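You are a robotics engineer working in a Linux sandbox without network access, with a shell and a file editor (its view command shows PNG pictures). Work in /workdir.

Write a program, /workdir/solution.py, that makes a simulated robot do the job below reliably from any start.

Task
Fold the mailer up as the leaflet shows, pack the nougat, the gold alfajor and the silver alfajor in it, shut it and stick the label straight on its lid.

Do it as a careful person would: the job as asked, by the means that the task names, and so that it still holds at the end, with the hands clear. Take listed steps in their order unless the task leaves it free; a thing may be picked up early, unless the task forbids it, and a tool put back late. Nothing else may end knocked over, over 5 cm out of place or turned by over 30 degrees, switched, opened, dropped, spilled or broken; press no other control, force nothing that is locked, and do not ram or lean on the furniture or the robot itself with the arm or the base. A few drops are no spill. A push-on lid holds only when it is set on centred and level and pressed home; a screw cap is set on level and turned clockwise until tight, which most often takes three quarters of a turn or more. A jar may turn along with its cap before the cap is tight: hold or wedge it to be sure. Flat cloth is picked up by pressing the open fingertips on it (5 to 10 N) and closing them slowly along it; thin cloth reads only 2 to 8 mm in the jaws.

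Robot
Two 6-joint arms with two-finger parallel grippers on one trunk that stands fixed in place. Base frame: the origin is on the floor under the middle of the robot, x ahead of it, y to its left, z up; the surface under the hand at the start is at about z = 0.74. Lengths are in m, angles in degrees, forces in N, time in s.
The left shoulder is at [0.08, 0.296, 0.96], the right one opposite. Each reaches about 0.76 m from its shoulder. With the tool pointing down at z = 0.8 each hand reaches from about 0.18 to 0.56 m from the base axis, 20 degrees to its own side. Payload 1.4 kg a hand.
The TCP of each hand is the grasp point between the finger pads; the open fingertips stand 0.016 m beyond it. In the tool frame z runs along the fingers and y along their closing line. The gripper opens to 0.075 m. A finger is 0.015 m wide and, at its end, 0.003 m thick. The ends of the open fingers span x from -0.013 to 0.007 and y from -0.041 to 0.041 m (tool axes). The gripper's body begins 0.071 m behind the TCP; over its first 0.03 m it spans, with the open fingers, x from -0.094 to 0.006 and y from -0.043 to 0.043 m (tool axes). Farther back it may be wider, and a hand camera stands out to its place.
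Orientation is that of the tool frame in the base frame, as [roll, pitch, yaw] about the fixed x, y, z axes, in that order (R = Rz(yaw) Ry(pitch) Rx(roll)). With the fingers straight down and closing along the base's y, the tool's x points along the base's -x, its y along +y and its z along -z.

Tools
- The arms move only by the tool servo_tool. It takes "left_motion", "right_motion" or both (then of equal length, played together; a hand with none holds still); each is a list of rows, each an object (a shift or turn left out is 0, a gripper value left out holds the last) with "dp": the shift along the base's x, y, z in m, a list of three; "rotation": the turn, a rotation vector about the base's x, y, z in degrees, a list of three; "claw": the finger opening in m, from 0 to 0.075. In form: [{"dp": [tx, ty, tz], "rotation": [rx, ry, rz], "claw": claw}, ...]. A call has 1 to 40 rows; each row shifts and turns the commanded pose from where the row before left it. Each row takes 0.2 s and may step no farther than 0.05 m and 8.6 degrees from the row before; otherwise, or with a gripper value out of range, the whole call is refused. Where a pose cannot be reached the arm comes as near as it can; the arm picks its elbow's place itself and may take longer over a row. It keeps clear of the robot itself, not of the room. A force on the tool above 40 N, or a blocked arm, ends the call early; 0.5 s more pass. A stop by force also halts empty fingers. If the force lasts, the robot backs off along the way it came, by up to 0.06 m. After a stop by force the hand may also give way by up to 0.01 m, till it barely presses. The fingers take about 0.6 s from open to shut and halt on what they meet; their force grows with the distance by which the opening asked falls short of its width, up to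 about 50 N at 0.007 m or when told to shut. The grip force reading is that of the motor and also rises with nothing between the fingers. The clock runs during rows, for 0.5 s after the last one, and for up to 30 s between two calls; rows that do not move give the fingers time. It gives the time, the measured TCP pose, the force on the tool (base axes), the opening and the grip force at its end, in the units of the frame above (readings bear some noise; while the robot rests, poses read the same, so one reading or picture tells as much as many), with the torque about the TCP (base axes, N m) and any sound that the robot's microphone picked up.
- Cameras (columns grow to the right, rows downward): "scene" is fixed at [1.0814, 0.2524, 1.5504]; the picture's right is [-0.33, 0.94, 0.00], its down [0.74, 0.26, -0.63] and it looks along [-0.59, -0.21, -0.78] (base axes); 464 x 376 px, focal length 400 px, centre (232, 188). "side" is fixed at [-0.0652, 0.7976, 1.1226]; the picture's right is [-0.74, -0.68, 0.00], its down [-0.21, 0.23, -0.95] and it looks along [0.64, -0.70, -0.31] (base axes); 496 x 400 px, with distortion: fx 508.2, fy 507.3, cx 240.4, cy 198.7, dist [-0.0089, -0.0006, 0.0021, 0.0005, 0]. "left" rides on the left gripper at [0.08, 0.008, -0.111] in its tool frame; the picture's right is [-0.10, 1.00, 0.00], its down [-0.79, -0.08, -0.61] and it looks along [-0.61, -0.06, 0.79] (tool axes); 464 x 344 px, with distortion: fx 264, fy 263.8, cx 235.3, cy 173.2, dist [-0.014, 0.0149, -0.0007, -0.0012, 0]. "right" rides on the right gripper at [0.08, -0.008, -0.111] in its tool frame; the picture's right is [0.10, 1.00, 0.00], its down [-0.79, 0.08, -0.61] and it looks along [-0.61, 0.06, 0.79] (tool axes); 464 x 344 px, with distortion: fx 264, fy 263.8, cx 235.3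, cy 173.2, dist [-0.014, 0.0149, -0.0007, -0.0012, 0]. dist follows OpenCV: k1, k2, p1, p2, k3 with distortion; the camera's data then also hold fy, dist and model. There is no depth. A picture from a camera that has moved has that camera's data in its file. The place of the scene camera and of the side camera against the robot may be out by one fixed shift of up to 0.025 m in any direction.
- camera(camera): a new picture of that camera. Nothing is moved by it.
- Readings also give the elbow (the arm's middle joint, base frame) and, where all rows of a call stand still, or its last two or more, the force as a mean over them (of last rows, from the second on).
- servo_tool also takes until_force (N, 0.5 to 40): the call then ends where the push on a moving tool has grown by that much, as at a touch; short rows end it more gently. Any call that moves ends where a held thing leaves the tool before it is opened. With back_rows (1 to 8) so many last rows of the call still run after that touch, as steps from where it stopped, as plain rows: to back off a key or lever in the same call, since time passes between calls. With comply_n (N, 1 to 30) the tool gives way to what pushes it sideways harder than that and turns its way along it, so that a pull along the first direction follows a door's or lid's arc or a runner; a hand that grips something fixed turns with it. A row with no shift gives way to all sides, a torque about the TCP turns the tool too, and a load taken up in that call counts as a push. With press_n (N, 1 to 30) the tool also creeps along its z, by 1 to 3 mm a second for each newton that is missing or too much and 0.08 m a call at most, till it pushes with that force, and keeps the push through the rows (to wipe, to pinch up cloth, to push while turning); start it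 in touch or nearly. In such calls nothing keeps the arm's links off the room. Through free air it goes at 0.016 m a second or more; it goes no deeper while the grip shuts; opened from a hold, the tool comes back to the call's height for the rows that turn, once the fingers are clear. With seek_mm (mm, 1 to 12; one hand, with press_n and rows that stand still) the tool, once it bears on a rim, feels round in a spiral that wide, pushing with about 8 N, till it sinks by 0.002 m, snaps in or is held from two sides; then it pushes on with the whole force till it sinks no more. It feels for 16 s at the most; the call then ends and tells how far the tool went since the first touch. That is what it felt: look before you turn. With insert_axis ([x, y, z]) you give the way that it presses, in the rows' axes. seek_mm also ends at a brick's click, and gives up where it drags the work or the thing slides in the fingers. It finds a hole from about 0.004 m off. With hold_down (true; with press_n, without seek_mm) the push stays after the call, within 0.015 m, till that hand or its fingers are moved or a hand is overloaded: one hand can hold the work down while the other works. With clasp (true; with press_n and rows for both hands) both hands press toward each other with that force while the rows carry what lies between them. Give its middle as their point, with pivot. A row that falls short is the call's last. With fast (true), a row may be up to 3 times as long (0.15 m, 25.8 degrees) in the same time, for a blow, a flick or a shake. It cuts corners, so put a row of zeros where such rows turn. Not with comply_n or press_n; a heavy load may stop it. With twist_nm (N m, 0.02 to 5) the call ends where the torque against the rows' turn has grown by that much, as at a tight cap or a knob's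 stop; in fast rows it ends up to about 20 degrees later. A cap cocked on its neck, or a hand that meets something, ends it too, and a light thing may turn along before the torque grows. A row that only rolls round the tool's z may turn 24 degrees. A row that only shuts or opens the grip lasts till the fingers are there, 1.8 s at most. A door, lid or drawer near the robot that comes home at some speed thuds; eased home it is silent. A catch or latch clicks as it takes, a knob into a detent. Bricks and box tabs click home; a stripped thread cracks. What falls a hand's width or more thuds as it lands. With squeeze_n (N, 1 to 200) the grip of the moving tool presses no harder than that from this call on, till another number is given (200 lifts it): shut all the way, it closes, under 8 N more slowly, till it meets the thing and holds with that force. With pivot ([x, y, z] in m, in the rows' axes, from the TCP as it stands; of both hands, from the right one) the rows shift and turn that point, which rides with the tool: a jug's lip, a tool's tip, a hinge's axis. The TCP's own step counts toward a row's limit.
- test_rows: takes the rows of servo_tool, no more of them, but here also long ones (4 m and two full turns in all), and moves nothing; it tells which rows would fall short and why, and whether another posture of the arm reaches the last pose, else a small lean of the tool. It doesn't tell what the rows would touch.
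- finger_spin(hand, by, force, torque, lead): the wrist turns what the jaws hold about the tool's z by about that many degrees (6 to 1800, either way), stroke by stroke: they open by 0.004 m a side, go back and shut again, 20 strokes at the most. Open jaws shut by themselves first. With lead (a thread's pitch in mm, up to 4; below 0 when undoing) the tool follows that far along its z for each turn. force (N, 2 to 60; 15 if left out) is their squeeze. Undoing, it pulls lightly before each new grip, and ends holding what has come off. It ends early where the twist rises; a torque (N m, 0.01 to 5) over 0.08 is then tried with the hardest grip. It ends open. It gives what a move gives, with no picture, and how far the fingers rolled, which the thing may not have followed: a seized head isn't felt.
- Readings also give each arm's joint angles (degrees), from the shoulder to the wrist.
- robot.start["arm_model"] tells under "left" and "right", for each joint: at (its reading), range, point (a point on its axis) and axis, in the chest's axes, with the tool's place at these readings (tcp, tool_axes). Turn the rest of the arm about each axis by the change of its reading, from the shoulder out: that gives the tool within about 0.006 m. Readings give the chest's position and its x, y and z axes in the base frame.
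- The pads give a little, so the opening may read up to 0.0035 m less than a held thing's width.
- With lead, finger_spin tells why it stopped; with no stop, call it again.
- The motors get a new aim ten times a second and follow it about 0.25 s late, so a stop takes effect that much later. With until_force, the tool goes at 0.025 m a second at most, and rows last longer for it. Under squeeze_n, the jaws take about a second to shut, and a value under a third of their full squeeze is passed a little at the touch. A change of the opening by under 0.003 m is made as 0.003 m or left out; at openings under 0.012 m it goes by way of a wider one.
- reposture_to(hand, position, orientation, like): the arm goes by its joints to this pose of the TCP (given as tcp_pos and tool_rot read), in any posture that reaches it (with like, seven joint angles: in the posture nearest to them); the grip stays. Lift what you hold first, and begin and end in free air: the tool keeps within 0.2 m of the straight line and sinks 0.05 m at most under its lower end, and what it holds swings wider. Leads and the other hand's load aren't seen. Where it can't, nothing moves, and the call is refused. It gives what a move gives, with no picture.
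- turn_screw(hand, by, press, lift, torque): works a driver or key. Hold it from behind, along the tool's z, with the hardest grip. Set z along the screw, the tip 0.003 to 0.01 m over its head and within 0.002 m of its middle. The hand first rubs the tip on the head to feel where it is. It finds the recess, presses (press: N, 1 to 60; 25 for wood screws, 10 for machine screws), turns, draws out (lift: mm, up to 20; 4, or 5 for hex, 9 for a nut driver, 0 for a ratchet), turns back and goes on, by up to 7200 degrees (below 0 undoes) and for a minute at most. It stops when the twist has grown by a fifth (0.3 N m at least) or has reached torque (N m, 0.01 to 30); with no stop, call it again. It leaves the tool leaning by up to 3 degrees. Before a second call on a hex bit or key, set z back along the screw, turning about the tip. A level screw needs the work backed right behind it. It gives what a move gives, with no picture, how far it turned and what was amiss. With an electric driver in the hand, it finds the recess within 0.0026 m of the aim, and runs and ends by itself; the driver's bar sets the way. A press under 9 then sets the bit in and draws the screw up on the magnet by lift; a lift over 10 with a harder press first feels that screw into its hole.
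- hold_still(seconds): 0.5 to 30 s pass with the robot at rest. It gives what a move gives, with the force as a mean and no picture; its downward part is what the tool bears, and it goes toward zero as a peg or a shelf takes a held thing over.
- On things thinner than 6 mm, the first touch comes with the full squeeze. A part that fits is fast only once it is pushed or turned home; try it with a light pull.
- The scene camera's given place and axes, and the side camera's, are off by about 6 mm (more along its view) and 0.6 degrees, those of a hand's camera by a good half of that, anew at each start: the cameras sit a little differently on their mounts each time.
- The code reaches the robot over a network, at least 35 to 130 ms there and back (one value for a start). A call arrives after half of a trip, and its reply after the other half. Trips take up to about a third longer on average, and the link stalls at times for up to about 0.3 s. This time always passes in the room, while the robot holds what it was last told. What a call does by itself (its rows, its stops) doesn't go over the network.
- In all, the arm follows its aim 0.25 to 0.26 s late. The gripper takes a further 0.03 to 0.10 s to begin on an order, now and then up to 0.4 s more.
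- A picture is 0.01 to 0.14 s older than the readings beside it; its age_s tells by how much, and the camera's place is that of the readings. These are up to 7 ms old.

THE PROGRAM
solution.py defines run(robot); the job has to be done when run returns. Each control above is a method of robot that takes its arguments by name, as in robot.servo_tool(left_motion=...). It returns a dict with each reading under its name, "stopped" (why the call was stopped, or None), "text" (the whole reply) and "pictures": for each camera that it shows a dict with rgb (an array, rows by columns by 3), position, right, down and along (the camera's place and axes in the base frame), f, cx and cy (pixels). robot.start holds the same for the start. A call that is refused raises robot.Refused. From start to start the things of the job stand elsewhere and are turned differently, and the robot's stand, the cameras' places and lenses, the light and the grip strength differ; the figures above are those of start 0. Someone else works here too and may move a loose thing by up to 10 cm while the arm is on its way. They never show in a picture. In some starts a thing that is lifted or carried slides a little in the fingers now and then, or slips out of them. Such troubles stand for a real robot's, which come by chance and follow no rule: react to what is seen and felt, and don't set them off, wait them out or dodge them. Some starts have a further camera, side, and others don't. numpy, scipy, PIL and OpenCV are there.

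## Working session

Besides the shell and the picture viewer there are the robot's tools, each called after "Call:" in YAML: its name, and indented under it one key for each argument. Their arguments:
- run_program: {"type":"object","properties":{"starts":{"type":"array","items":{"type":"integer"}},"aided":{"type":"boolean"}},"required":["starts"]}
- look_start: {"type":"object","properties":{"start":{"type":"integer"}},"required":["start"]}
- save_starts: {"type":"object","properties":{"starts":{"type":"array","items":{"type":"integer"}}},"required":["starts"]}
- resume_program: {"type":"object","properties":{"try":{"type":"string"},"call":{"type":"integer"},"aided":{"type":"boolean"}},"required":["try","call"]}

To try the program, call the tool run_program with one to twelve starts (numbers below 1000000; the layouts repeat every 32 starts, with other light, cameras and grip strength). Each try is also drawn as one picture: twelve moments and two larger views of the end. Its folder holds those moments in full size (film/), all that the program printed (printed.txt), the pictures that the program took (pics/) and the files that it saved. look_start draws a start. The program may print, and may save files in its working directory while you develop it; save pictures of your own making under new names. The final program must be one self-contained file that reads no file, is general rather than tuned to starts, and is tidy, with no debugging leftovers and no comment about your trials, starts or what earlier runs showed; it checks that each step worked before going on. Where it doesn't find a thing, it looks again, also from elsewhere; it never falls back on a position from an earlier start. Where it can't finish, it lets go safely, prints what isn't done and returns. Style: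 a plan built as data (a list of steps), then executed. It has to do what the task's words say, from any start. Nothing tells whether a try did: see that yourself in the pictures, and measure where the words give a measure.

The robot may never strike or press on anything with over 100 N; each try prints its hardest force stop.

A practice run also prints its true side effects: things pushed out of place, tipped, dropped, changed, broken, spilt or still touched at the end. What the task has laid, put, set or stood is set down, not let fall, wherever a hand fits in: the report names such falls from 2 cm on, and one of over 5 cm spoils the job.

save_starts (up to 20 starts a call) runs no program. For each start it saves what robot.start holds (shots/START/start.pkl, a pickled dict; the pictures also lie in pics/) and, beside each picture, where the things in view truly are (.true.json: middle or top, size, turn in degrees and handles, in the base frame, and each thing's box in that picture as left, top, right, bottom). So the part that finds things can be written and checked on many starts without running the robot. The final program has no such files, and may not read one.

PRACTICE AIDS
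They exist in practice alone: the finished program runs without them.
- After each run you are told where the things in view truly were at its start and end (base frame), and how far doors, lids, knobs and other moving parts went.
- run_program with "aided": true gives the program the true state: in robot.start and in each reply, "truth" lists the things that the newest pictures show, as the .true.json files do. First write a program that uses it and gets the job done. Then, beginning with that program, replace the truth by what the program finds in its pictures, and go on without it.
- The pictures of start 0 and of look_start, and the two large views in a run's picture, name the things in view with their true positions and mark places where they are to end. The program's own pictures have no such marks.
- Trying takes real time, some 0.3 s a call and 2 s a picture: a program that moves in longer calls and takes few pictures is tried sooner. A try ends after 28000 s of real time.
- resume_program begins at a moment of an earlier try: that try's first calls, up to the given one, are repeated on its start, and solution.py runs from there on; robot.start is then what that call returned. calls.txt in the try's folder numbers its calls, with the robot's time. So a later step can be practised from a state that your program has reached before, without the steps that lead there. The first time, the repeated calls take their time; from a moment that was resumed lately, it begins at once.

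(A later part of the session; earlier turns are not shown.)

```bash
cd /workdir; cat src/c_wares.py src/e_calib.py; cat exp/offline.py; cat /tmp/scan.py
```

```text
# ---------------------------------------------------------------- finding the other things

TABLE = 0.74
LABEL_LENGTH, LABEL_WIDTH = 0.085, 0.055
TABLE_MIDDLE, TABLE_HALVES = vec(0.5, 0, TABLE), vec(0.42, 0.62)


def rectangle(length, width):
    return np.array([(1, 1), (-1, 1), (-1, -1), (1, -1)]) * (length / 2, width / 2)


DISC = np.array([(math.cos(a), math.sin(a)) for a in np.radians(range(0, 360, 10))])
# Each thing's half sizes, the outline and height of its top, the tints of its middle, its rim and its ground, and the turns that it may have.
Look = namedtuple("Look", "halves outline top middle rim ground turns")
LOOKS = {"label": Look(vec(LABEL_LENGTH, LABEL_WIDTH, 0) / 2, rectangle(LABEL_LENGTH, LABEL_WIDTH), 0.075, "white", "white", "dark", range(-60, 61, 12)),
         "nougat": Look(vec(0.0425, 0.02, 0.008), rectangle(0.085, 0.04), 0.016, "red", "red", "bare", range(-90, 90, 15)),
         "gold alfajor": Look(vec(0.0275, 0.0275, 0.009), DISC * 0.025, 0.018, "grey", "yellow", "bare", (0,)),
         "silver alfajor": Look(vec(0.0275, 0.0275, 0.009), DISC * 0.025, 0.018, "grey", "grey", "bare", (0,))}


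def ramp(value, low, high):
    return np.clip((value - low) / (high - low), 0, 1)


class Patch:
    """A piece of a plane as a view shows it from straight above."""

    def __init__(self, view, frame, halves, cell):
        self.frame, self.cell = frame, cell
        self.grid = np.stack(np.meshgrid(*(np.arange(-n, n + 1) * cell for n in np.round(np.asarray(halves) / cell)), [0.0], indexing="ij"), -1)[:, :, 0]
        pixels, depth = view.project(apply(frame, self.grid.reshape(-1, 3)))
        pixels = pixels.reshape(*self.grid.shape[:2], 2)
        self.seen = view.within(pixels, 2) & (depth.reshape(pixels.shape[:2]) > 0.05) & (sample(view.hidden, pixels) == 0)
        self.colour, self.teal = np.log(sample(view.rgb, pixels) + 8), sample(view.teal, pixels)

    def tints(self, wood):
        """How much of each tint every cell shows, from 0 to 1, given the table's colour in this view."""
        red, green, blue = np.moveaxis(cv2.GaussianBlur(self.colour, (0, 0), 0.7) - wood, -1, 0)
        plain, purple, light = 1 - ramp(self.teal, 0.3, 0.6), red + blue - 2 * green, ramp(green, -0.9, -0.5)
        grey, bright = ramp(blue - red, 0.1, 0.28) * plain, ramp(green, -0.28, -0.08)
        timber = (1 - ramp(np.abs(blue - red), 0.12, 0.22)) * (1 - ramp(np.abs(purple), 0.15, 0.25)) * light
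        tints = {"grey": grey, "white": grey * bright, "yellow": ramp(green - blue, 0.08, 0.3), "red": np.maximum(ramp(purple, 0.2, 0.5), 0.6 * grey * bright),
                 "bare": np.maximum(timber, 1 - plain), "dark": grey * (1 - bright)}
        return {name: (tint * self.seen).astype(np.float32) for name, tint in tints.items()}

    def edges(self):
        """The edges' strength, times the cosine and the sine of twice their direction."""
        smooth = cv2.GaussianBlur(self.colour, (0, 0), 0.8)
        gx, gy = (cv2.Sobel(smooth, cv2.CV_32F, *d) / (8000 * self.cell) for d in ((0, 1), (1, 0)))
        doubled = ((gx + 1j * gy) ** 2).sum(-1)
        doubled *= self.seen * ramp(np.abs(doubled) ** 0.25, 0.1, 0.5) / (np.abs(doubled) + 1e-9)
        return doubled.real.astype(np.float32), doubled.imag.astype(np.float32)


def wood_colour(view):
    """The logarithm of the table's colour in a view."""
    patch = Patch(view, pose(TABLE_MIDDLE), (0.22, 0.45), 0.008)
    colours = patch.colour[patch.seen & (patch.teal < 0.2)]
    if len(colours) < 50:
        return np.log(vec(200, 160, 105))
    colours = colours[colours[:, 1] >= np.percentile(colours[:, 1], 85) - 0.5]
    return np.median(colours[colours[:, 2] - colours[:, 0] <= np.percentile(colours[:, 2] - colours[:, 0], 65)], 0)


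def stencils(outline, turn, foot, cell):
    """Weights over a thing's middle, its rim, its surroundings and its edges. Foot is where its base shows beside its top."""
    half = int(np.abs(outline).max() * 1.3 / cell + (np.linalg.norm(foot) + 0.014) / cell) + 2
    top = outline @ rot(EZ, turn)[:2, :2].T
    hull = cv2.convexHull(np.float32(np.vstack([top, top + foot])))[:, 0]
    fine = 4 * (2 * half + 1)

    def filled(polygon):
        image = np.zeros((fine, fine), np.uint8)
        cv2.fillConvexPoly(image, np.round((polygon[:, ::-1] / cell * 4 + fine / 2 - 0.5) * 8).astype(np.int32), 255, shift=3)
        return cv2.resize(image, (2 * half + 1,) * 2, interpolation=cv2.INTER_AREA) / np.float32(255)

    middle, face, whole = filled(top * 0.72), filled(top), filled(hull)
    beyond = cv2.distanceTransform(np.uint8(whole < 0.5), cv2.DIST_L2, 3) * cell
    areas = [middle, face - middle, np.float32((beyond > 0.003 + cell) & (beyond < 0.012 + 2 * cell))]
    slopes = [cv2.Sobel(area, cv2.CV_32F, 0, 1) + 1j * cv2.Sobel(area, cv2.CV_32F, 1, 0) for area in [face, whole] + [middle, middle] * (len(outline) > 4)]
    lines = sum(slope ** 2 / (np.abs(slope) + 1e-9) for slope in slopes) / sum(np.abs(slope).sum() for slope in slopes)
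    return [area / area.sum() for area in areas] + [np.float32(lines.real), np.float32(lines.imag)]


def likeness(view, look, frame, halves, cell, turns, solid=False):
    """How much each cell of a plane looks like the middle of a thing's top, from 0 to 1, for each turn; and how much of such a top shows."""
    patch = Patch(view, frame, halves, cell)
    tints, sight = patch.tints(wood_colour(view)), apply(inv(frame), view.pose[:3, 3])
    seen, scores = np.float32(patch.seen), []
    if not seen.any():
        return np.zeros((len(turns), *seen.shape)), seen, patch.grid

    def summed(layer, weight):
        return cv2.filter2D(layer, -1, weight, borderType=cv2.BORDER_CONSTANT)

    edges = patch.edges()
    for turn in turns:
        middle, rim, around, *lines = stencils(look.outline, turn, np.clip(solid * 2 * look.halves[2] * sight[:2] / sight[2], -0.03, 0.03), cell)
        colour = np.minimum(summed(tints[look.middle], middle), 1.3 * summed(tints[look.rim], rim)) - 0.7 * summed(tints[look.rim] + (1 - seen) / 2, around)
        outline = sum(summed(*pair) for pair in zip(edges, lines))
        scores.append(np.sqrt(np.maximum(colour, 0) * np.maximum(outline, 0)) * ramp(summed(tints[look.ground] + (1 - seen) / 3, around), 0.15, 0.5))
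    return np.array(scores), ramp(summed(seen, (middle + rim) / 2), 0.75, 0.95), patch.grid


def spot(views, look, frame, halves):
    """Where on the plane of a frame, within these half sizes, the views agree on the top of a thing: how well, and its frame there."""
    total, count = 0, 0.3
    for view in views:
        scores, shown, grid = likeness(view, look, frame, np.add(halves, 0.06), 0.004, look.turns)
        total, count = total + shown * maximum_filter(scores, (1, 5, 5)), count + shown
    merit = uniform_filter(total / count * (np.abs(grid[..., :2]) <= halves).all(-1), (1, 3, 3))
    turn, *cell = np.unravel_index(merit.argmax(), merit.shape)
    frame = frame @ pose(grid[tuple(cell)], rot(EZ, look.turns[turn]))
    shifts, weights, total, count = [np.zeros(6)], [1e-6], 0, 0.2
    for view in views:
        found = frame
        for turns in ((-9, -6, -3, 0, 3, 6, 9), (-2, -1, 0, 1, 2)) if len(look.turns) > 1 else ((0,),):
            scores, shown, grid = likeness(view, look, found, (0.09, 0.09), 0.001, turns, True)
            scores *= np.linalg.norm(grid, axis=-1) < 0.022
            turn, *cell = np.unravel_index(scores.argmax(), scores.shape)
            found, shown = found @ pose(grid[tuple(cell)], rot(EZ, turns[turn])), shown[90, 90]
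            if scores.max() < 0.2:
                break
        nearness = np.linalg.norm(view.pose[:3, 3] - frame[:3, 3]) ** -1
        total, count = total + shown * scores.max(), count + shown
        shifts.append(gap(frame, found))
        weights.append((shown + 0.01) * (scores.max() * nearness) ** 4)
    return float(total / count), nudge(frame, np.average(shifts, 0, weights))


def best_corner(gains, cell, towards):
    """The corner of the quarter of the table's plane, reaching toward these signs, that holds the greatest gains."""
    sums = gains[::-towards[0], ::-towards[1]].cumsum(0).cumsum(1)[::-towards[0], ::-towards[1]]
    return TABLE_MIDDLE[:2] + (np.array(np.unravel_index(sums.argmax(), sums.shape)) - np.array(sums.shape) // 2) * cell


def find_bounds(views, cell=0.005):
    """The table's near left corner, and that of the leaflet, behind which no view shows bare table."""
    patches = [Patch(view, pose(TABLE_MIDDLE), TABLE_HALVES, cell) for view in views]
    x, y, _ = np.moveaxis(patches[0].grid + TABLE_MIDDLE, -1, 0)
    # A camera that is nearer than the edge takes the table's front face for a part of its top.
    trust = [patch.seen * np.where((x < view.pose[0, 3] + 0.01) | (x > 0.4), 1, 0.2) for view, patch in zip(views, patches)]
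    seen = np.sum(trust, 0)
    share = sum(weight * patch.tints(wood_colour(view))["bare"] for weight, view, patch in zip(trust, views, patches)) / np.maximum(seen, 0.1)
    table = best_corner((share - 0.6) * np.minimum(seen, 2) * ((x < 0.42) | (y > 0.2)) * (y > -0.45), cell, (1, -1))
    leaflet = best_corner((0.45 - share) * np.minimum(seen, 3) * (x > 0.56) * (y > -0.4) * (y < table[1] - 0.1), cell, (1, -1))
    return table, leaflet


# ---------------------------------------------------------------- getting the bearings

def facing(heading, pitch=0.0, roll=0.0):
    """Tool axes: the camera looks toward heading; pitch swings the fingers that way, roll to its left."""
    return rot(EZ, heading) @ rot(EY, np.negative(pitch)) @ rot(EX, roll) @ DOWN


def bearing(hand, point):
    """The direction in which the hand's arm stretches to reach a point."""
    away = np.asarray(point)[:2] - hand.chain.points[0][:2]
    return math.degrees(math.atan2(away[1], away[0]))


def leaning(hand, point, heading, lean):
    """Tool axes with the fingers swung away from the arm's own shoulder."""
    toward = bearing(hand, point)
    return rot(rot(EZ, toward) @ EY, -lean) @ facing(heading)


def looking_at(point, axes, height, slant=0.42):
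    """The tool pose at that height over a point from which the hand's camera sees the point well."""
    sight, eye_to_tool = turned(axes, (-slant, 0, 0.9)), -turned(axes, (0.08, 0, -0.11))
    return pose(point + sight * (height - eye_to_tool[..., 2:]) / sight[..., 2:] + eye_to_tool, axes)


def parked(hand):
    return Stop(pose((0.27, hand.side * 0.36, 0.99), facing(-hand.side * 10, 12)))


# Where the left hand goes to look over the table, the right one opposite: x, y, z, heading, pitch, roll.
LOOKOUTS = [(0.31, 0.19, 1.05, 80, -10, -15), (0.45, 0.22, 1.08, -50, 15, 20), (0.36, 0.37, 1.06, -70, -10, 20),
            (0.37, 0.47, 1.08, -60, 0, 20), (0.31, 0.49, 1.05, -60, 0, 15)]


def survey(rig, hands):
    """Pictures of the whole table, from the fixed camera and from these hands, which are parked before and after."""
    views = [rig.view(rig.fixed[0])]
    for x, y, z, heading, pitch, roll in LOOKOUTS:
        rig.move({hand: Stop(pose((x, hand.side * y, z), facing(hand.side * heading, pitch, hand.side * roll)), 0.0) for hand in hands}, 0.25, free=True)
        views += [rig.view(hand.name) for hand in hands]
    rig.move({hand: parked(hand) for hand in hands}, 0.25, free=True)
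    return views


def sightings(rig, hand, blank):
    """Pictures of the flat blank from several postures of one arm, each located against the blank, with the weight of that pose."""
    views, hand.calibrated = [], False
    for turn, lean, ahead, across, height in ((0, 5, 0.03, 0, 0.17), (50, 15, 0.0, 0.03, 0.13), (-50, 15, 0.05, 0.03, 0.13),
                                              (0, 25, 0.03, -0.02, 0.12), (0, -8, 0.0, 0.09, 0.12)):
        point = apply(blank.frame, (ahead, hand.side * across, 0))
        for extra in range(0, 45, 3):
            target = looking_at(point, leaning(hand, point, bearing(hand, point) + turn, lean + extra), height)
            joints, miss = hand.solve(target, spare=0.05)
            if miss < 0.001 and joints[2] > math.radians(38):
                break
            point = point - rot(EZ, bearing(hand, point)) @ EX * 0.006
        rig.move({hand: Stop(target, 0.075)}, 0.25, free=True)
        views.append(rig.view(hand.name))
    hand.mount = mount_from_fingers(views, hand.nominal_mount, hand.opening)
    fits, floor = [Fit([view], blank).run(40) for view in views], np.diag([0.0004] * 3 + [0.0015] * 3) ** 2
    trace(hand.name, [fit.agreement[0] for fit in fits])  #dev
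    return [(view, np.linalg.cholesky(np.linalg.inv(fit.covariance[-6:, -6:] + floor)).T)
            for view, fit in zip(views, fits) if fit.agreement[0][0] > 80 and fit.share() > 0.7]


def solve_offsets(rig, rounds):
    """From rounds of sightings, each with the blank's frame: each hand's joint offsets and change of mount, the last round's true frame, and the misfit."""
    spread = np.r_[np.tile(np.r_[np.radians([1.5, 1.0, 1.0, 1.5, 1.5, 3.5]), [0.0004] * 3, [0.002] * 3], 2), np.tile([0.05, 0.05, 0.0005, 0.2], len(rounds))]

    def parts(x):
        hands = {hand: (own[:6], pose(own[6:9], rot_exp(own[9:]))) for hand, own in zip(rig.hands.values(), x[:24].reshape(2, 12))}
        return hands, [nudge(frame, vec(*own[:3], 0, 0, own[3])) for (frame, _), own in zip(rounds, x[24:].reshape(-1, 4))]

    def misses(x):
        hands, frames = parts(x)
        out = []
        for placed, (frame, seen) in zip(frames, rounds):
            for view, weight in seen:
                hand = rig.hands[view.name]
                offset, change = hands[hand]
                camera = hand.chain.forward(view.motor + offset - BACKLASH * view.lean) @ hand.mount @ change
                out.append(weight @ gap(camera, placed @ inv(frame) @ view.pose))
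        return np.concatenate(out + [x / spread])

    result = least_squares(misses, np.zeros(len(spread)), x_scale=spread, loss="soft_l1", f_scale=2)
    hands, frames = parts(result.x)
    misfits = np.sqrt(np.mean(result.fun[:-len(spread)].reshape(-1, 6) ** 2, 1))
    trace("calibration", misfits.round(1), np.degrees(result.x[:6]).round(1), np.degrees(result.x[12:18]).round(1), result.x[24:])  #dev
    return hands, frames[-1], float(np.percentile(misfits, 75))
exec(open('/workdir/dev.py').read()); exec(open('/workdir/exp/steps.py').read())
def fake_job(s,x=0.39):
    st=start_of(s); T=truth_of(s)
    class R: start=st; Refused=Exception
    rig=Rig(R()); job=Job(rig); job.mailer=Mailer(true_pose(T['mailer'])); true_fixtures(job,T)
    if x: job.mailer.frame[0,3]=x
    return job
EDGES=[.112,.112,.104,.1,.11,.132,.126,.18,.166,.166,.202,.146,.206,.118,.162,.116,.13,.148,.13,.1,.106,.148,.132,.134,.178,.152,.136,.138,.19,.13,.124,.142]
def layout_job(s):
    job=fake_job(s,None); F=job.mailer.frame; T=truth_of(s)
    job.corner=vec(F[0,3]-EDGES[s],max(apply(F,EDGE_POINT)[:,1].max(),job.things['nougat'].frame[1,3]+0.04)+0.03)
    job.label=job.fixtures.pop('label')[0]@pose(r=rot(EZ,90)); job.fixtures['label feeder']=(job.label@pose((0.041,0,-0.0375)),vec(0.06,0.06,0.0375))
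    job.fixtures['leaflet']=(pose((F[0,3]+0.27,F[1,3]-0.12,TABLE),rot(EY,27))@pose((0.05,-0.21,0.15)),vec(0.05,0.21,0.15))
    return job
def dry(job,first,last,STEPS=None):
    out=[]
    for k,a in enumerate((STEPS or all_steps())[:last]):
        if k<4: continue
        if isinstance(a,Release): job.kept.remove(job.rig.hands[a.side]); continue
        if k<first and isinstance(a,(Pry,Carry)) and not getattr(a,'keep',0):
            job.mailer=job.mailer.folded({a.panel:a.enough+4}) if isinstance(a,Pry) else a.rest(job.mailer); continue
        w=0
        for n in range(3):
            worst,p,way=job.plan(a); sc=a.script(job,p,*way); w=max(w,worst)
            for m in sc:
                if m.phase=='later': continue
                job.mailer=m.mailer
                for h,st in m.stops.items(): h.motor=h.solve(st.tool)[0]; h.goal=st.tool; h.claw=float(st.claw); h.load=st.load(); h.touch=st.touch
            if getattr(a,'keep',0) or isinstance(a,(Keep,Hold)): job.kept.append(way[0])
            if isinstance(a,Roll) or a.done(job): break
        out.append((k,w,way[0].name[0]))
    return out
def dry2(job,acts):
    class R: n=0
    if job.rig.robot is None: job.rig.robot=R()
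    for a in acts:
        if isinstance(a,Release): job.kept.remove(job.rig.hands[a.side]); continue
        worst,p,way=job.plan(a)
        for m in a.script(job,p,*way):
            if m.phase=='later': continue
            job.mailer=m.mailer
            for h,st in m.stops.items(): h.motor=h.solve(st.tool)[0]-h.offset; h.goal=st.tool; h.claw=float(st.claw); h.load=st.load(); h.touch=st.touch
        if getattr(a,'keep',0) or isinstance(a,(Keep,Hold)): job.kept.append(way[0])
if __name__=='__main__':
  first,last=map(int,sys.argv[1].split(':'))
  for s in map(int,sys.argv[2:]):
    job=fake_job(s); print('start',s,job.mailer.frame[:2,3],round(yaw_of(job.mailer.frame)))
    dry(job,first,last)
exec(open('/workdir/exp/offline.py').read().split("if __name__")[0])
import sys
QUIET=True
def tight(job,a):
    worst,p,way=job.plan(a); sc=a.script(job,p,*way)
    for m in sc:
        if m.phase=='later': continue
        job.mailer=m.mailer
        for h,st in m.stops.items(): h.motor=h.solve(st.tool)[0]-h.offset; h.goal=st.tool; h.claw=float(st.claw); h.load=st.load(); h.touch=st.touch
    if isinstance(a,Keep): job.kept.append(way[0])
    return '%s %.2f'%(type(a).__name__,worst)
for s in map(int,sys.argv[1:]):
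    job=layout_job(s); job.things={}
    class R: n=0
    job.rig.robot=R()
    job.mailer=Mailer(lying(0.40,0.15,0)).folded({n:90 for n in NAMES[1:] if not(n in('lid','flap') or 'wing' in n)})
    sh=Shift('right'); sh.done(job); job.mailer.frame=sh.goal; out=[]
    out.append(tight(job,Keep("right", (-0.025, -0.015, 0), (30, 45, 55), [Flap.PEAK]))); out.append(tight(job,Flap())); job.kept=[]
    out.append(tight(job,Wings())); out.append(tight(job,Enter())); job.mailer=job.mailer.folded({'lid':28,**dict.fromkeys(WINGS,85)}); out.append(tight(job,Tuck())); out.append(tight(job,Peel()))
    print('L',s,job.label[:2,3].round(2),round(yaw_of(job.label)),*out,flush=True)
```

```bash
cd /workdir; cat src/c_vision.py
```

```text
# ---------------------------------------------------------------- pictures

def box_corners(xs, ys, zs):
    return [(x, y, z) for x in xs for y in ys for z in zs]


# A finger's cross sections in the tool frame: z, least x, greatest x, thickness.
FINGER_SECTIONS = [(0.016, -0.007, 0.007, 0.003), (-0.011, -0.028, 0.007, 0.007), (-0.045, -0.056, 0.008, 0.020),
                   (-0.064, -0.098, 0.008, 0.024), (-0.080, -0.098, 0.008, 0.024)]


def gripper_pieces(opening):
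    """Convex pieces of a gripper in its tool frame; the last two are the camera and its boom."""
    pieces = []
    for s in (1, -1):
        rings = [box_corners((back, front), (s * opening / 2, s * (opening / 2 + thick)), (z,))
                 for z, back, front, thick in FINGER_SECTIONS]
        pieces += [a + b for a, b in zip(rings, rings[1:])]
    pieces.append(box_corners((-0.096, 0.007), (-0.043, 0.043), (-0.071, -0.098)))
    pieces.append(box_corners((-0.096, -0.014), (-0.030, 0.030), (-0.098, -0.200)))
    pieces.append(box_corners((-0.014, 0.085), (-0.013, 0.013), (-0.118, -0.138)))
    pieces.append(box_corners((0.078, 0.112), (-0.022, 0.022), (-0.102, -0.136)))
    return [np.array(p) for p in pieces]


def sample(image, xy):
    """Bilinear samples of an image at an array (rows, columns, 2) of pixel places."""
    return cv2.remap(image, xy.astype(np.float32), None, cv2.INTER_LINEAR, borderMode=cv2.BORDER_REPLICATE)


CARD_GREEN = 0.53


class View:
    """A picture with the camera's pose, how uncertain that pose is, and what the robot hides in it."""

    def __init__(self, picture):
        self.rgb = picture["rgb"].astype(np.float32)
        self.height, self.width = self.rgb.shape[:2]
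        self.focal = vec(picture["f"], picture.get("fy", picture["f"]))
        self.centre = vec(picture["cx"], picture["cy"])
        self.dist = np.array(picture.get("dist", np.zeros(5)), float)
        u, _, vt = np.linalg.svd(np.array([picture["right"], picture["down"], picture["along"]]).T)
        self.given = pose(picture["position"], u @ vt)
        self.expect(self.given, np.diag([0.015] * 3 + [0.012] * 3) ** 2)
        smooth = cv2.GaussianBlur(self.rgb, (0, 0), 0.7)
        self.green = np.log((smooth[..., 1] + 8) / (smooth[..., 0] + 8))
        self.judge_by(CARD_GREEN)
        self.hidden = np.zeros((self.height, self.width), np.uint8)

    def expect(self, camera, covariance):
        self.prior, self.pose, self.covariance = camera, camera.copy(), covariance

    def judge_by(self, card_green):
        """Sets the teal to be about 1 on the card, 0 on grey things and below 0 on wood."""
        self.teal = 1 + (self.green - np.float32(card_green)) / np.float32(0.5)

    def project(self, points):
        """Pixel places and depths."""
        local = (np.atleast_2d(points) - self.pose[:3, 3]) @ self.pose[:3, :3]
        depth = local[:, 2]
        x, y = np.clip(local[:, :2] / np.maximum(depth, 1e-3)[:, None], -3, 3).T
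        k1, k2, p1, p2, k3 = self.dist
        r2 = np.minimum(x * x + y * y, 2.0)
        radial = 1 + r2 * (k1 + r2 * (k2 + r2 * k3))
        bent = np.c_[x * radial + 2 * p1 * x * y + p2 * (r2 + 2 * x * x), y * radial + p1 * (r2 + 2 * y * y) + 2 * p2 * x * y]
        return bent * self.focal + self.centre, depth

    def rays(self, pixels):
        """Directions in the base frame, of depth 1."""
        matrix = np.array([[self.focal[0], 0, self.centre[0]], [0, self.focal[1], self.centre[1]], [0, 0, 1]])
        flat = cv2.undistortPoints(np.asarray(pixels, float).reshape(-1, 1, 2), matrix, self.dist).reshape(-1, 2)
        return np.c_[flat, np.ones(len(flat))] @ self.pose[:3, :3].T

    def on_level(self, pixels, z):
        rays = self.rays(pixels)
        return self.pose[:3, 3] + rays * ((z - self.pose[2, 3]) / rays[:, 2])[:, None]

    def within(self, pixels, border=0):
        return (pixels >= border).all(-1) & (pixels <= vec(self.width, self.height) - 1 - border).all(-1)

    def hide(self, corners, margin):
        """Marks what a convex body covers."""
        pixels, depth = self.project(corners)
        if depth.max() < 0.02:
            return
        near = depth > 0.01
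        hull = cv2.convexHull(np.round(pixels[near]).astype(np.int32))
        cv2.fillConvexPoly(self.hidden, hull, 1)
        cv2.polylines(self.hidden, [hull], True, 1, int(np.clip(2 * margin * self.focal[0] / depth[near].mean(), 1, 80)))

    def hide_solids(self, solids):
        for frame, halves in solids:
            self.hide(apply(frame, np.array(box_corners(*[(-1, 1)] * 3)) * halves), 0.002)

    def steepness(self, points, normals):
        """How fast a pixel moves along its normal when the point moves."""
        local = (points - self.pose[:3, 3]) @ self.pose[:3, :3]
        n = normals * self.focal
        inner = np.c_[n, -(n * local[:, :2]).sum(1) / local[:, 2]] / local[:, 2:]
        return inner @ self.pose[:3, :3].T


def outline_in(view, poses):
    """The part of the mailer's silhouette that the view should show: panel, point, pixel and its outward normal."""
    turned = poses[EDGE_OWNER, :3, :3]
    points = np.einsum("nij,nj->ni", turned, EDGE_POINT) + poses[EDGE_OWNER, :3, 3]
    outward, face = np.einsum("nij,nj->ni", turned, EDGE_NORMAL), turned[:, :, 2]
    eye = view.pose[:3, 3]
    sight = points - eye
    across = np.cross(np.cross(face, outward), sight)
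    across *= (np.sign((across * outward).sum(1)) / (np.linalg.norm(across, axis=1) + 1e-12))[:, None]
    points = points + face * (np.sign((across * face).sum(1)) * CARD / 2)[:, None]
    pixels, depth = view.project(points)
    keep = view.within(pixels, 4) & (depth > 0.03)
    owner, points, pixels, depth, across, outward, face = (
        a[keep] for a in (EDGE_OWNER, points, pixels, depth, across, outward, face))
    pixel_size = (depth / view.focal[0])[:, None]
    along = view.project(points + np.cross(face, outward) * 1e-3)[0] - pixels
    normals = np.c_[-along[:, 1], along[:, 0]]
    length = np.linalg.norm(along, axis=1)
    normals /= (length + 1e-9)[:, None]
    normals *= np.sign(((view.project(points + across * 1e-3)[0] - pixels) * normals).sum(1))[:, None]
    weight = np.minimum(length * pixel_size[:, 0] / 1e-3, 1) * np.minimum(0.004 / pixel_size[:, 0] / 3, 1)
    count = len(points)
    met = cast(poses, eye, np.vstack([points + across * pixel_size * k for k in (0.7, 3.0)]))[0]
    free = (met[:count] < 0) & (met[count:] < 0) & (weight > 0.05)
    return tuple(a[free] for a in (owner, points, pixels, normals, weight))


def find_rims(view, pixels, normals, reach):
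    """How far along each normal the card really ends, and where such an end was found."""
    steps = np.arange(-reach - 3, reach + 3.01, 0.5)
    places = pixels[:, None] + steps[None, :, None] * normals[:, None]
    teal = sample(view.teal, places)
    unseen = (sample(view.hidden, places) > 0) | ~view.within(places)
    n = len(steps) - 12
    part = lambda a, k: a[:, 6 + k:6 + k + n]
    ends = (part(teal, 0) > 0.3) & (part(teal, 1) <= 0.3) & (part(teal, 5) < 0.25)
    ends &= np.maximum(part(teal, -3), part(teal, -6)) > 0.55
    ends &= ~(part(unseen, -4) | part(unseen, 0) | part(unseen, 5))
    distance = np.where(ends, np.abs(steps[6:6 + n]), np.inf)
    rows, best = np.arange(len(pixels)), distance.argmin(1)
    found = np.isfinite(distance[rows, best])
    window = best[:, None] + np.arange(13)
    colours = sample(view.rgb, places[rows[:, None], window])
    inside, outside = colours[:, 1], colours[:, 12]
    change = outside - inside
    share = ((colours - inside[:, None]) * change[:, None]).sum(2) / ((change * change).sum(1)[:, None] + 1)
    last = 11 - np.argmax(share[:, 11::-1] < 0.5, axis=1)
    a, b = share[rows, last], share[rows, last + 1]
    offset = steps[best + last] + 0.5 * np.clip((0.5 - a) / (b - a + 1e-6), 0, 1)
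    seen = ~unseen[:, len(steps) // 2 - 4:len(steps) // 2 + 6].any(1)
    return offset, found, seen


class Fit:
    """Moves a guess of the mailer and the cameras' poses until the outlines agree with the pictures."""

    def __init__(self, views, guess, shift=0.0, turn=0.0, slack=None):
        self.views, self.guess = views, guess
        self.mailer = guess.folded({})
        spread = np.zeros(len(NAMES))
        for name, degrees in (slack or {}).items():
            spread[INDEX[name]] = math.radians(degrees)
        self.spread = np.maximum(np.r_[shift, shift, math.radians(turn), spread[1:]], 1e-6)
        self.size = len(self.spread)
        self.covariance, self.agreement = None, []

    def drift(self):
        """How far the estimate has moved from the guess."""
        moved = gap(self.guess.frame, self.mailer.frame)
        return np.concatenate([moved[[0, 1, 5]], np.radians(self.mailer.angles - self.guess.angles)[1:]]
                              + [gap(v.prior, v.pose) for v in self.views])

    def step(self, reach):
        poses = self.mailer.poses()
        total = self.size + 6 * len(self.views)
        prior = np.zeros((total, total))
        prior[:self.size, :self.size] = np.diag(self.spread ** -2)
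        pivots = np.einsum("nij,nj->ni", poses[:, :3, :3], CREASE_POINT) + poses[:, :3, 3]
        axes = np.einsum("nij,nj->ni", poses[:, :3, :3], CREASE_AXIS)
        blocks, misses, weights = [np.zeros((0, total))], [np.zeros(0)], [np.zeros(0)]
        self.agreement = []
        for k, view in enumerate(self.views):
            own = slice(self.size + 6 * k, self.size + 6 * k + 6)
            prior[own, own] = np.linalg.inv(view.covariance)
            owner, points, pixels, normals, weight = outline_in(view, poses)
            if not len(points):
                self.agreement.append((0, 0))
                continue
            offset, found, seen = find_rims(view, pixels, normals, reach)
            close = found & (np.abs(offset) < 1.5)
            self.agreement.append((int(close.sum()), int((seen | close).sum())))
            owner, points, normals = owner[found], points[found], normals[found]
            g = view.steepness(points, normals)
            rows = np.zeros((len(g), total))
            rows[:, :2] = g[:, :2]
            rows[:, 2] = np.cross(points - self.mailer.frame[:3, 3], g)[:, 2]
            lever = np.cross(axes[None], points[:, None] - pivots[None])
            rows[:, 3:self.size] = ((lever * g[:, None]).sum(2) * CARRIED[owner])[:, 1:]
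            rows[:, own] = -np.c_[g, np.cross(points - view.pose[:3, 3], g)]
            blocks.append(rows)
            misses.append(offset[found])
            weights.append(weight[found])
        rows, miss, weight = np.vstack(blocks), np.concatenate(misses), np.concatenate(weights)
        scale, drift, change = max(0.7, reach / 4), self.drift(), np.zeros(total)
        for _ in range(3):
            robust = weight / (1 + ((miss - rows @ change) / scale) ** 2) / (2 * scale) ** 2
            normal = rows.T @ (rows * robust[:, None]) + prior
            change = np.linalg.solve(normal, rows.T @ (robust * miss) - prior @ drift)
        self.covariance = np.linalg.inv(normal)
        self.mailer.frame = nudge(self.mailer.frame, vec(change[0], change[1], 0, 0, 0, change[2]))
        self.mailer.angles[1:] += np.degrees(change[3:self.size])
        for k, view in enumerate(self.views):
            view.pose = nudge(view.pose, change[self.size + 6 * k:self.size + 6 * k + 6])

    def run(self, reach=24):
        for r in (40, 40, 32, 24, 24, 16, 16, 12, 8, 8, 5, 5, 3, 3, 3):
            if r <= reach:
                self.step(r)
        return self

    def share(self):
        """How much of the outline that should show is where it should be."""
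        agreeing, expected = np.sum(self.agreement, 0)
        return agreeing / (expected + 10)


def mismatch(views, mailer):
    """The area in m2 in which the views and the mailer's shape disagree on whether there is card."""
    area, poses = 0.0, mailer.poses()
    for view in views:
        drawn = np.zeros((view.height, view.width), np.uint8)
        for panel, outline in zip(poses, OUTLINES):
            pixels, depth = view.project(apply(panel, outline))
            if depth.min() > 0.02:
                cv2.fillPoly(drawn, [np.round(pixels * 4).astype(np.int32)], 1, shift=2)
        teal, seen = view.teal, view.hidden == 0
        wrong = (seen & (drawn > 0) & (teal < 0.15)).sum() + (seen & (drawn == 0) & (teal > 0.6)).sum()
        area += wrong * (np.linalg.norm(view.pose[:3, 3] - mailer.frame[:3, 3]) / view.focal[0]) ** 2
    return area


def relocated(views, mailer):
    """The mailer, moved over the table in ever smaller steps for as long as that makes it match the views better."""
    least = mismatch(views, mailer)
    for size in [1.0] * 5 + [0.5] * 4 + [0.25] * 4 + [0.12] * 3:
        around = [Mailer(nudge(mailer.frame, size * vec(0.04 * x, 0.04 * y, 0, 0, 0, 0.25 * turn)), mailer.angles)
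                  for x, y, turn in itertools.product((-1, 0, 1), repeat=3) if 0 < abs(x) + abs(y) + abs(turn) < 3]
        areas = [mismatch(views, shape) for shape in around]
        if min(areas) < least:
            least, mailer = min(areas), around[np.argmin(areas)]
    return mailer


FINGER_CONTOUR = np.array([(0.008, 0.0236, -0.055), (0.0066, 0.007, -0.0112), (0.0067, 0.0022, 0.0146),
                           (0.0067, -0.0004, 0.0146), (-0.0068, -0.0003, 0.0146), (-0.056, 0.0018, -0.045)])


def mount_from_fingers(views, nominal, opening):
    """The camera's true pose in the tool frame, from where its own fingers show in these views."""
    points, tangents = [], []
    for s in (1, -1):
        corners = FINGER_CONTOUR * (1, s, 1) + (0, s * opening / 2, 0)
        for a, b, count in zip(corners, corners[1:], (12, 8, 3, 5, 12)):
            points += [a + (b - a) * (k + 0.5) / count for k in range(count)]
            tangents += [unit(b - a)] * count
    points, tangents = np.array(points), np.array(tangents)
    slopes = [[cv2.Sobel(np.log(v.rgb + 8), cv2.CV_32F, *d) for d in ((1, 0), (0, 1))] for v in views]
    lens = copy.copy(views[0])
    spread = vec(0.0022, 0.0022, 0.004, 0.003, 0.003, 0.003)

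    def pixels(x, at=points):
        lens.pose = nominal @ pose(x[:3], rot_exp(x[3:]))
        return lens.project(at)[0]

    def contrast(places, normals):
        return sum(np.sqrt(np.linalg.norm(sample(gx, places) * normals[..., :1] + sample(gy, places) * normals[..., 1:], axis=2))
                   for gx, gy in slopes)

    x = np.zeros(6)
    start = pixels(x)
    along = pixels(x, points + tangents * 1e-4) - start
    normals = np.c_[-along[:, 1], along[:, 0]] / np.linalg.norm(along, axis=1)[:, None]
    shifts = np.stack(np.meshgrid(*[np.arange(-20, 21.0)] * 2), -1).reshape(-1, 2)
    goal = np.vstack([start[part] + shifts[contrast(start[part] + shifts[:, None], normals[None, part]).sum(1).argmax()]
                      for part in (slice(0, 40), slice(40, 80))])
    x = least_squares(lambda x: np.r_[(pixels(x) - goal).ravel() / 4, x / spread], x).x
    for reach in (3, 2, 2):
        steps = np.arange(-reach, reach + 0.01, 0.25)
        now = pixels(x)
        strength = contrast(now[:, None] + steps[None, :, None] * normals[:, None], normals[:, None]) ** 2
        weight = np.maximum(strength - 0.6 * strength.max(1, keepdims=True), 0)
        weight *= np.abs(steps - steps[strength.argmax(1)][:, None]) < 1.6
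        goal = now + normals * ((weight * steps).sum(1) / (weight.sum(1) + 1e-9))[:, None]
        x = least_squares(lambda x: np.r_[((pixels(x) - goal) * normals).sum(1) / 0.5, x / spread], x, loss="soft_l1").x
    return nominal @ pose(x[:3], rot_exp(x[3:]))


def card_colour(view):
    """The greenest colour that covers a good part of the view, which is the card's; None if there is none."""
    red, green, blue = view.rgb.transpose(2, 0, 1)
    likely = (green > 60) & (view.green > 0.33) & (blue < 1.3 * green) & (blue > 0.7 * green) & (view.hidden == 0)
    likely = cv2.erode(likely.astype(np.uint8), np.ones((5, 5), np.uint8)) > 0
    return float(np.percentile(view.green[likely], 55)) if likely.sum() > 800 else None


def find_blank(views, level):
    """A rough frame of the flat blank, by laying its shape over the table as the views show it."""
    cell = 0.005
    xs, ys = np.arange(-0.15, 1.15, cell), np.arange(-0.75, 0.85, cell)
    grid = np.stack(list(np.meshgrid(xs, ys, indexing="ij")) + [np.full((len(xs), len(ys)), level)], -1).reshape(-1, 3)
    votes = np.zeros((len(xs), len(ys)), np.float32)
    for view in views:
        pixels, depth = view.project(grid)
        pixels = pixels.reshape(len(xs), len(ys), 2)
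        teal = sample(view.teal, pixels)
        seen = view.within(pixels) & (depth.reshape(teal.shape) > 0.05) & (sample(view.hidden, pixels) == 0)
        votes += seen * ((teal > 0.6) * 1.0 - (teal < -0.1) * 1.0).astype(np.float32)
    half = 62
    offsets = np.stack(np.meshgrid(*[np.arange(-half, half + 1) * cell] * 2, indexing="ij"), -1)
    best = (-np.inf, None)
    for yaw in range(-180, 180, 3):
        shape = (sample((PANEL_MAP >= 0).astype(np.float32), (offsets @ rot(EZ, yaw)[:2, :2] - MAP_ORIGIN) / MAP_STEP))
        shape = 1.5 * shape - 0.5 * cv2.dilate(shape, np.ones((11, 11), np.uint8))
        _, score, _, (j, i) = cv2.minMaxLoc(cv2.matchTemplate(votes, shape, cv2.TM_CCORR))
        if score > best[0]:
            best = (score, pose((xs[i + half], ys[j + half], level), rot(EZ, yaw)))
    return best[1] if best[0] * cell ** 2 > 0.03 else None
```

```bash
cd /workdir; ls runs | tail -20; grep -h -B3 -A3 "other arm" runs/073_start*/log.txt | cut -c1-260 | head -80
```

```text
071_start104
071_start107
071_start112
071_start114
071_start115
071_start119
071_start122
071_start126
071_start96
071_start98
072_start136
072_start139
072_start147
072_start158
073_start160
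073_start162
073_start168
073_start173
073_start183
073_start190
== saved 7 call 164 sim 337 real 613 {'camera': [75, 57, 75, 0], 'servo_tool': [83, 275, 0, 312], 'hold_still': [4, 37, 0, 24], 'reposture_to': [2, 3, 0, 2]}
STEP 7 Carry
PLAN Carry right front ear ['left', 1, 0] cost 1.93 worst 0.25 1 u=-0.105 v=-0.109 aim=-10.3 hold u=0.0259 hold v=-0.185 hold heading=28 hold pitch=12.5 hold roll=31.2 call 164
   [165 servo_tool] left hand out of reach, approached as far as the arm can: row 17 (row 17: the arm would meet the other arm; short by 0.016 m and 4.0 degrees)
cut short None ['left hand out of reach, approached as far as the arm can: row 17 (row 17: the arm would meet the other arm; short by 0.016 m and 4.0 degrees)']
  look [(446, 496), (106, 152), (188, 212)] err 0.3 -0.1 -0.3 f 81/80 Lfe 81/82
  around  l off[-1 2 -1] F[-0.2 0.1 0.8] f80 Lfe82 Rfe-1 M[0.426, 0.177, 0.742] 6
  shut    l off[-1 1 -2] F[-0.  0.  0.8] f82 Lfe82 M[0.426, 0.177, 0.742] 6
--
== saved 7 call 121 sim 266 real 540 {'camera': [55, 45, 55, 0], 'servo_tool': [62, 231, 0, 242], 'hold_still': [4, 37, 0, 24]}
STEP 7 Carry
PLAN Carry right front ear ['left', 1, 0] cost 1.84 worst 0.25 1 u=-0.105 v=-0.11 aim=-13.1 hold u=0.0164 hold v=-0.2 hold heading=12.7 hold pitch=4.24 hold roll=17.7 call 121
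   [122 servo_tool] left hand out of reach, approached as far as the arm can: row 17 (row 17: the arm would meet the other arm; short by 0.009 m and 2.0 degrees)
cut short None ['left hand out of reach, approached as far as the arm can: row 17 (row 17: the arm would meet the other arm; short by 0.009 m and 2.0 degrees)']
  look [(321, 361), (99, 158), (126, 147)] err 0.7 0.8 -1.1 f 85/82 Lfe 83/82
  around  l off[-4 2 -2] F[ 0.3 -0.1 0.2] f82 Lfe82 Rfe-1 M[0.402, 0.169, 0.742] 3
  shut    l off[ 0 2 -1] F[-0.5 -0.1 0.6] f85 Lfe82 Rfe-1 M[0.401, 0.169, 0.742] 4
--
  relocating [(3, 399), (0, 175), (5, 273)]
  look [(355, 375), (0, 0), (106, 124)] err -1.1 -1.0 -0.0 f 85/83
PLAN Carry left front ear ['left', -1, 0] cost 1.68 worst 0.25 2 u=-0.104 v=0.108 aim=-0.556 hold u=0.0115 hold v=-0.162 hold heading=36.5 hold pitch=10 hold roll=-2.27 call 223
   [224 servo_tool] left hand out of reach, approached as far as the arm can: row 11 (row 11: the arm would meet the other arm; short by 0.013 m and 2.0 degrees)
cut short None ['left hand out of reach, approached as far as the arm can: row 11 (row 11: the arm would meet the other arm; short by 0.013 m and 2.0 degrees)']
anchor refused
   [227 servo_tool] stopped in row 9 (right hand): the held thing left the tool; the commanded pose is now the measured one
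cut short stopped in row 9 (right hand): the held thing left the tool; the commanded pose is now the measured one []
--
== saved 7 call 168 sim 359 real 694 {'camera': [78, 59, 78, 0], 'servo_tool': [84, 340, 0, 333], 'hold_still': [4, 39, 0, 24], 'reposture_to': [2, 3, 0, 2]}
STEP 7 Carry
PLAN Carry right front ear ['left', 1, 0] cost 1.84 worst 0.25 1 u=-0.104 v=-0.107 aim=-9.59 hold u=0.04 hold v=-0.196 hold heading=22.8 hold pitch=13.3 hold roll=21.8 call 168
   [169 servo_tool] left hand out of reach, approached as far as the arm can: row 24 (row 24: the arm would meet the other arm; short by 0.025 m and 5.0 degrees)
cut short None ['left hand out of reach, approached as far as the arm can: row 24 (row 24: the arm would meet the other arm; short by 0.025 m and 5.0 degrees)']
anchor refused
anchor refused
  look [(181, 205), (106, 148), (138, 149)] err 0.9 -1.3 -0.5 f 84/82 Lfe 83/82
```

```bash
cd /workdir; cat dev.py; cat seq.py
```

```text
import pickle,json,glob,os,sys,time
for f in sorted(glob.glob('/workdir/src/*.py')): exec(compile(open(f).read(),f,'exec'))
exec(open('/workdir/devhead.py').read())
def truth_of(s):
    T={}
    for f in glob.glob(f'/workdir/shots/{s}/pics/*.true.json'):
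        for t in json.load(open(f))['things']: T.setdefault(t['name'],t)
    return T
def start_of(s): return pickle.load(open(f'/workdir/shots/{s}/start.pkl','rb'))
def true_frame(m): return pose([*m['centre'][:2],0.7415],rot(EZ,m['yaw']+90))
def overlay(view,mailer,scale=2,flip=False):
    img=cv2.resize(view.rgb.astype('u1'),None,fx=scale,fy=scale,interpolation=cv2.INTER_CUBIC)
    hid=cv2.resize(view.hidden,None,fx=scale,fy=scale); cs,_=cv2.findContours(hid,cv2.RETR_LIST,cv2.CHAIN_APPROX_NONE); cv2.drawContours(img,cs,-1,(90,90,255),1)
    if mailer is not None:
        poses=mailer.poses(); P=np.einsum("nij,nj->ni",poses[EDGE_OWNER,:3,:3],EDGE_POINT)+poses[EDGE_OWNER,:3,3]
        f,r=cast(poses,view.pose[:3,3],P); uv,z=view.project(P); vis=(r>1-0.005/np.maximum(z,.01))&(z>0.02)
        for u in uv[vis]: cv2.circle(img,tuple(np.round((u+.5)*scale-.5).astype(int)),0,(255,255,0),-1)
        o,pts,px,n,w=outline_in(view,poses)
        if len(px):
            off,found,seen=find_rims(view,px,n,3)
            for u,f in zip(px,found&(abs(off)<1.5)): cv2.circle(img,tuple(np.round((u+.5)*scale-.5).astype(int)),1,(0,255,0) if f else (255,0,0),-1)
    return np.ascontiguousarray(img[::-1,::-1]) if flip else img
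def tile(imgs,path,cols=2,labels=None):
    h=max(i.shape[0] for i in imgs); w=max(i.shape[1] for i in imgs); W=np.zeros((h*((len(imgs)+cols-1)//cols),w*cols,3),'u1')
    for k,i in enumerate(imgs):
        W[h*(k//cols):h*(k//cols)+i.shape[0],w*(k%cols):w*(k%cols)+i.shape[1]]=i
        if labels: cv2.putText(W,str(labels[k]),(w*(k%cols)+3,h*(k//cols)+14),0,0.5,(255,255,0))
    cv2.imwrite(path,W[...,::-1])
import sys,cv2,glob,numpy as np,os
run=sys.argv[1]; fs=sorted(glob.glob(f'/workdir/runs/{run}/pics/*.png'))
if ':' in sys.argv[2]:
    a,b=[int(x) if x else None for x in sys.argv[2].split(':')]; fs=[f for f in fs if len(sys.argv)<4 or any(k in f.split('/')[-1] for k in sys.argv[3].split(','))][a:b]
else: fs=[f for n in sys.argv[2].split(',') for f in fs if os.path.basename(f).startswith('%03d_'%int(n))]
ims=[]
for f in fs:
    im=cv2.resize(cv2.imread(f),(464,344)); cv2.putText(im,os.path.basename(f),(3,14),0,0.5,(0,255,255)); ims.append(im)
while len(ims)%3: ims.append(ims[0]*0)
cv2.imwrite('/workdir/v/a.png',np.vstack([np.hstack(ims[i:i+3]) for i in range(0,len(ims),3)]))
```

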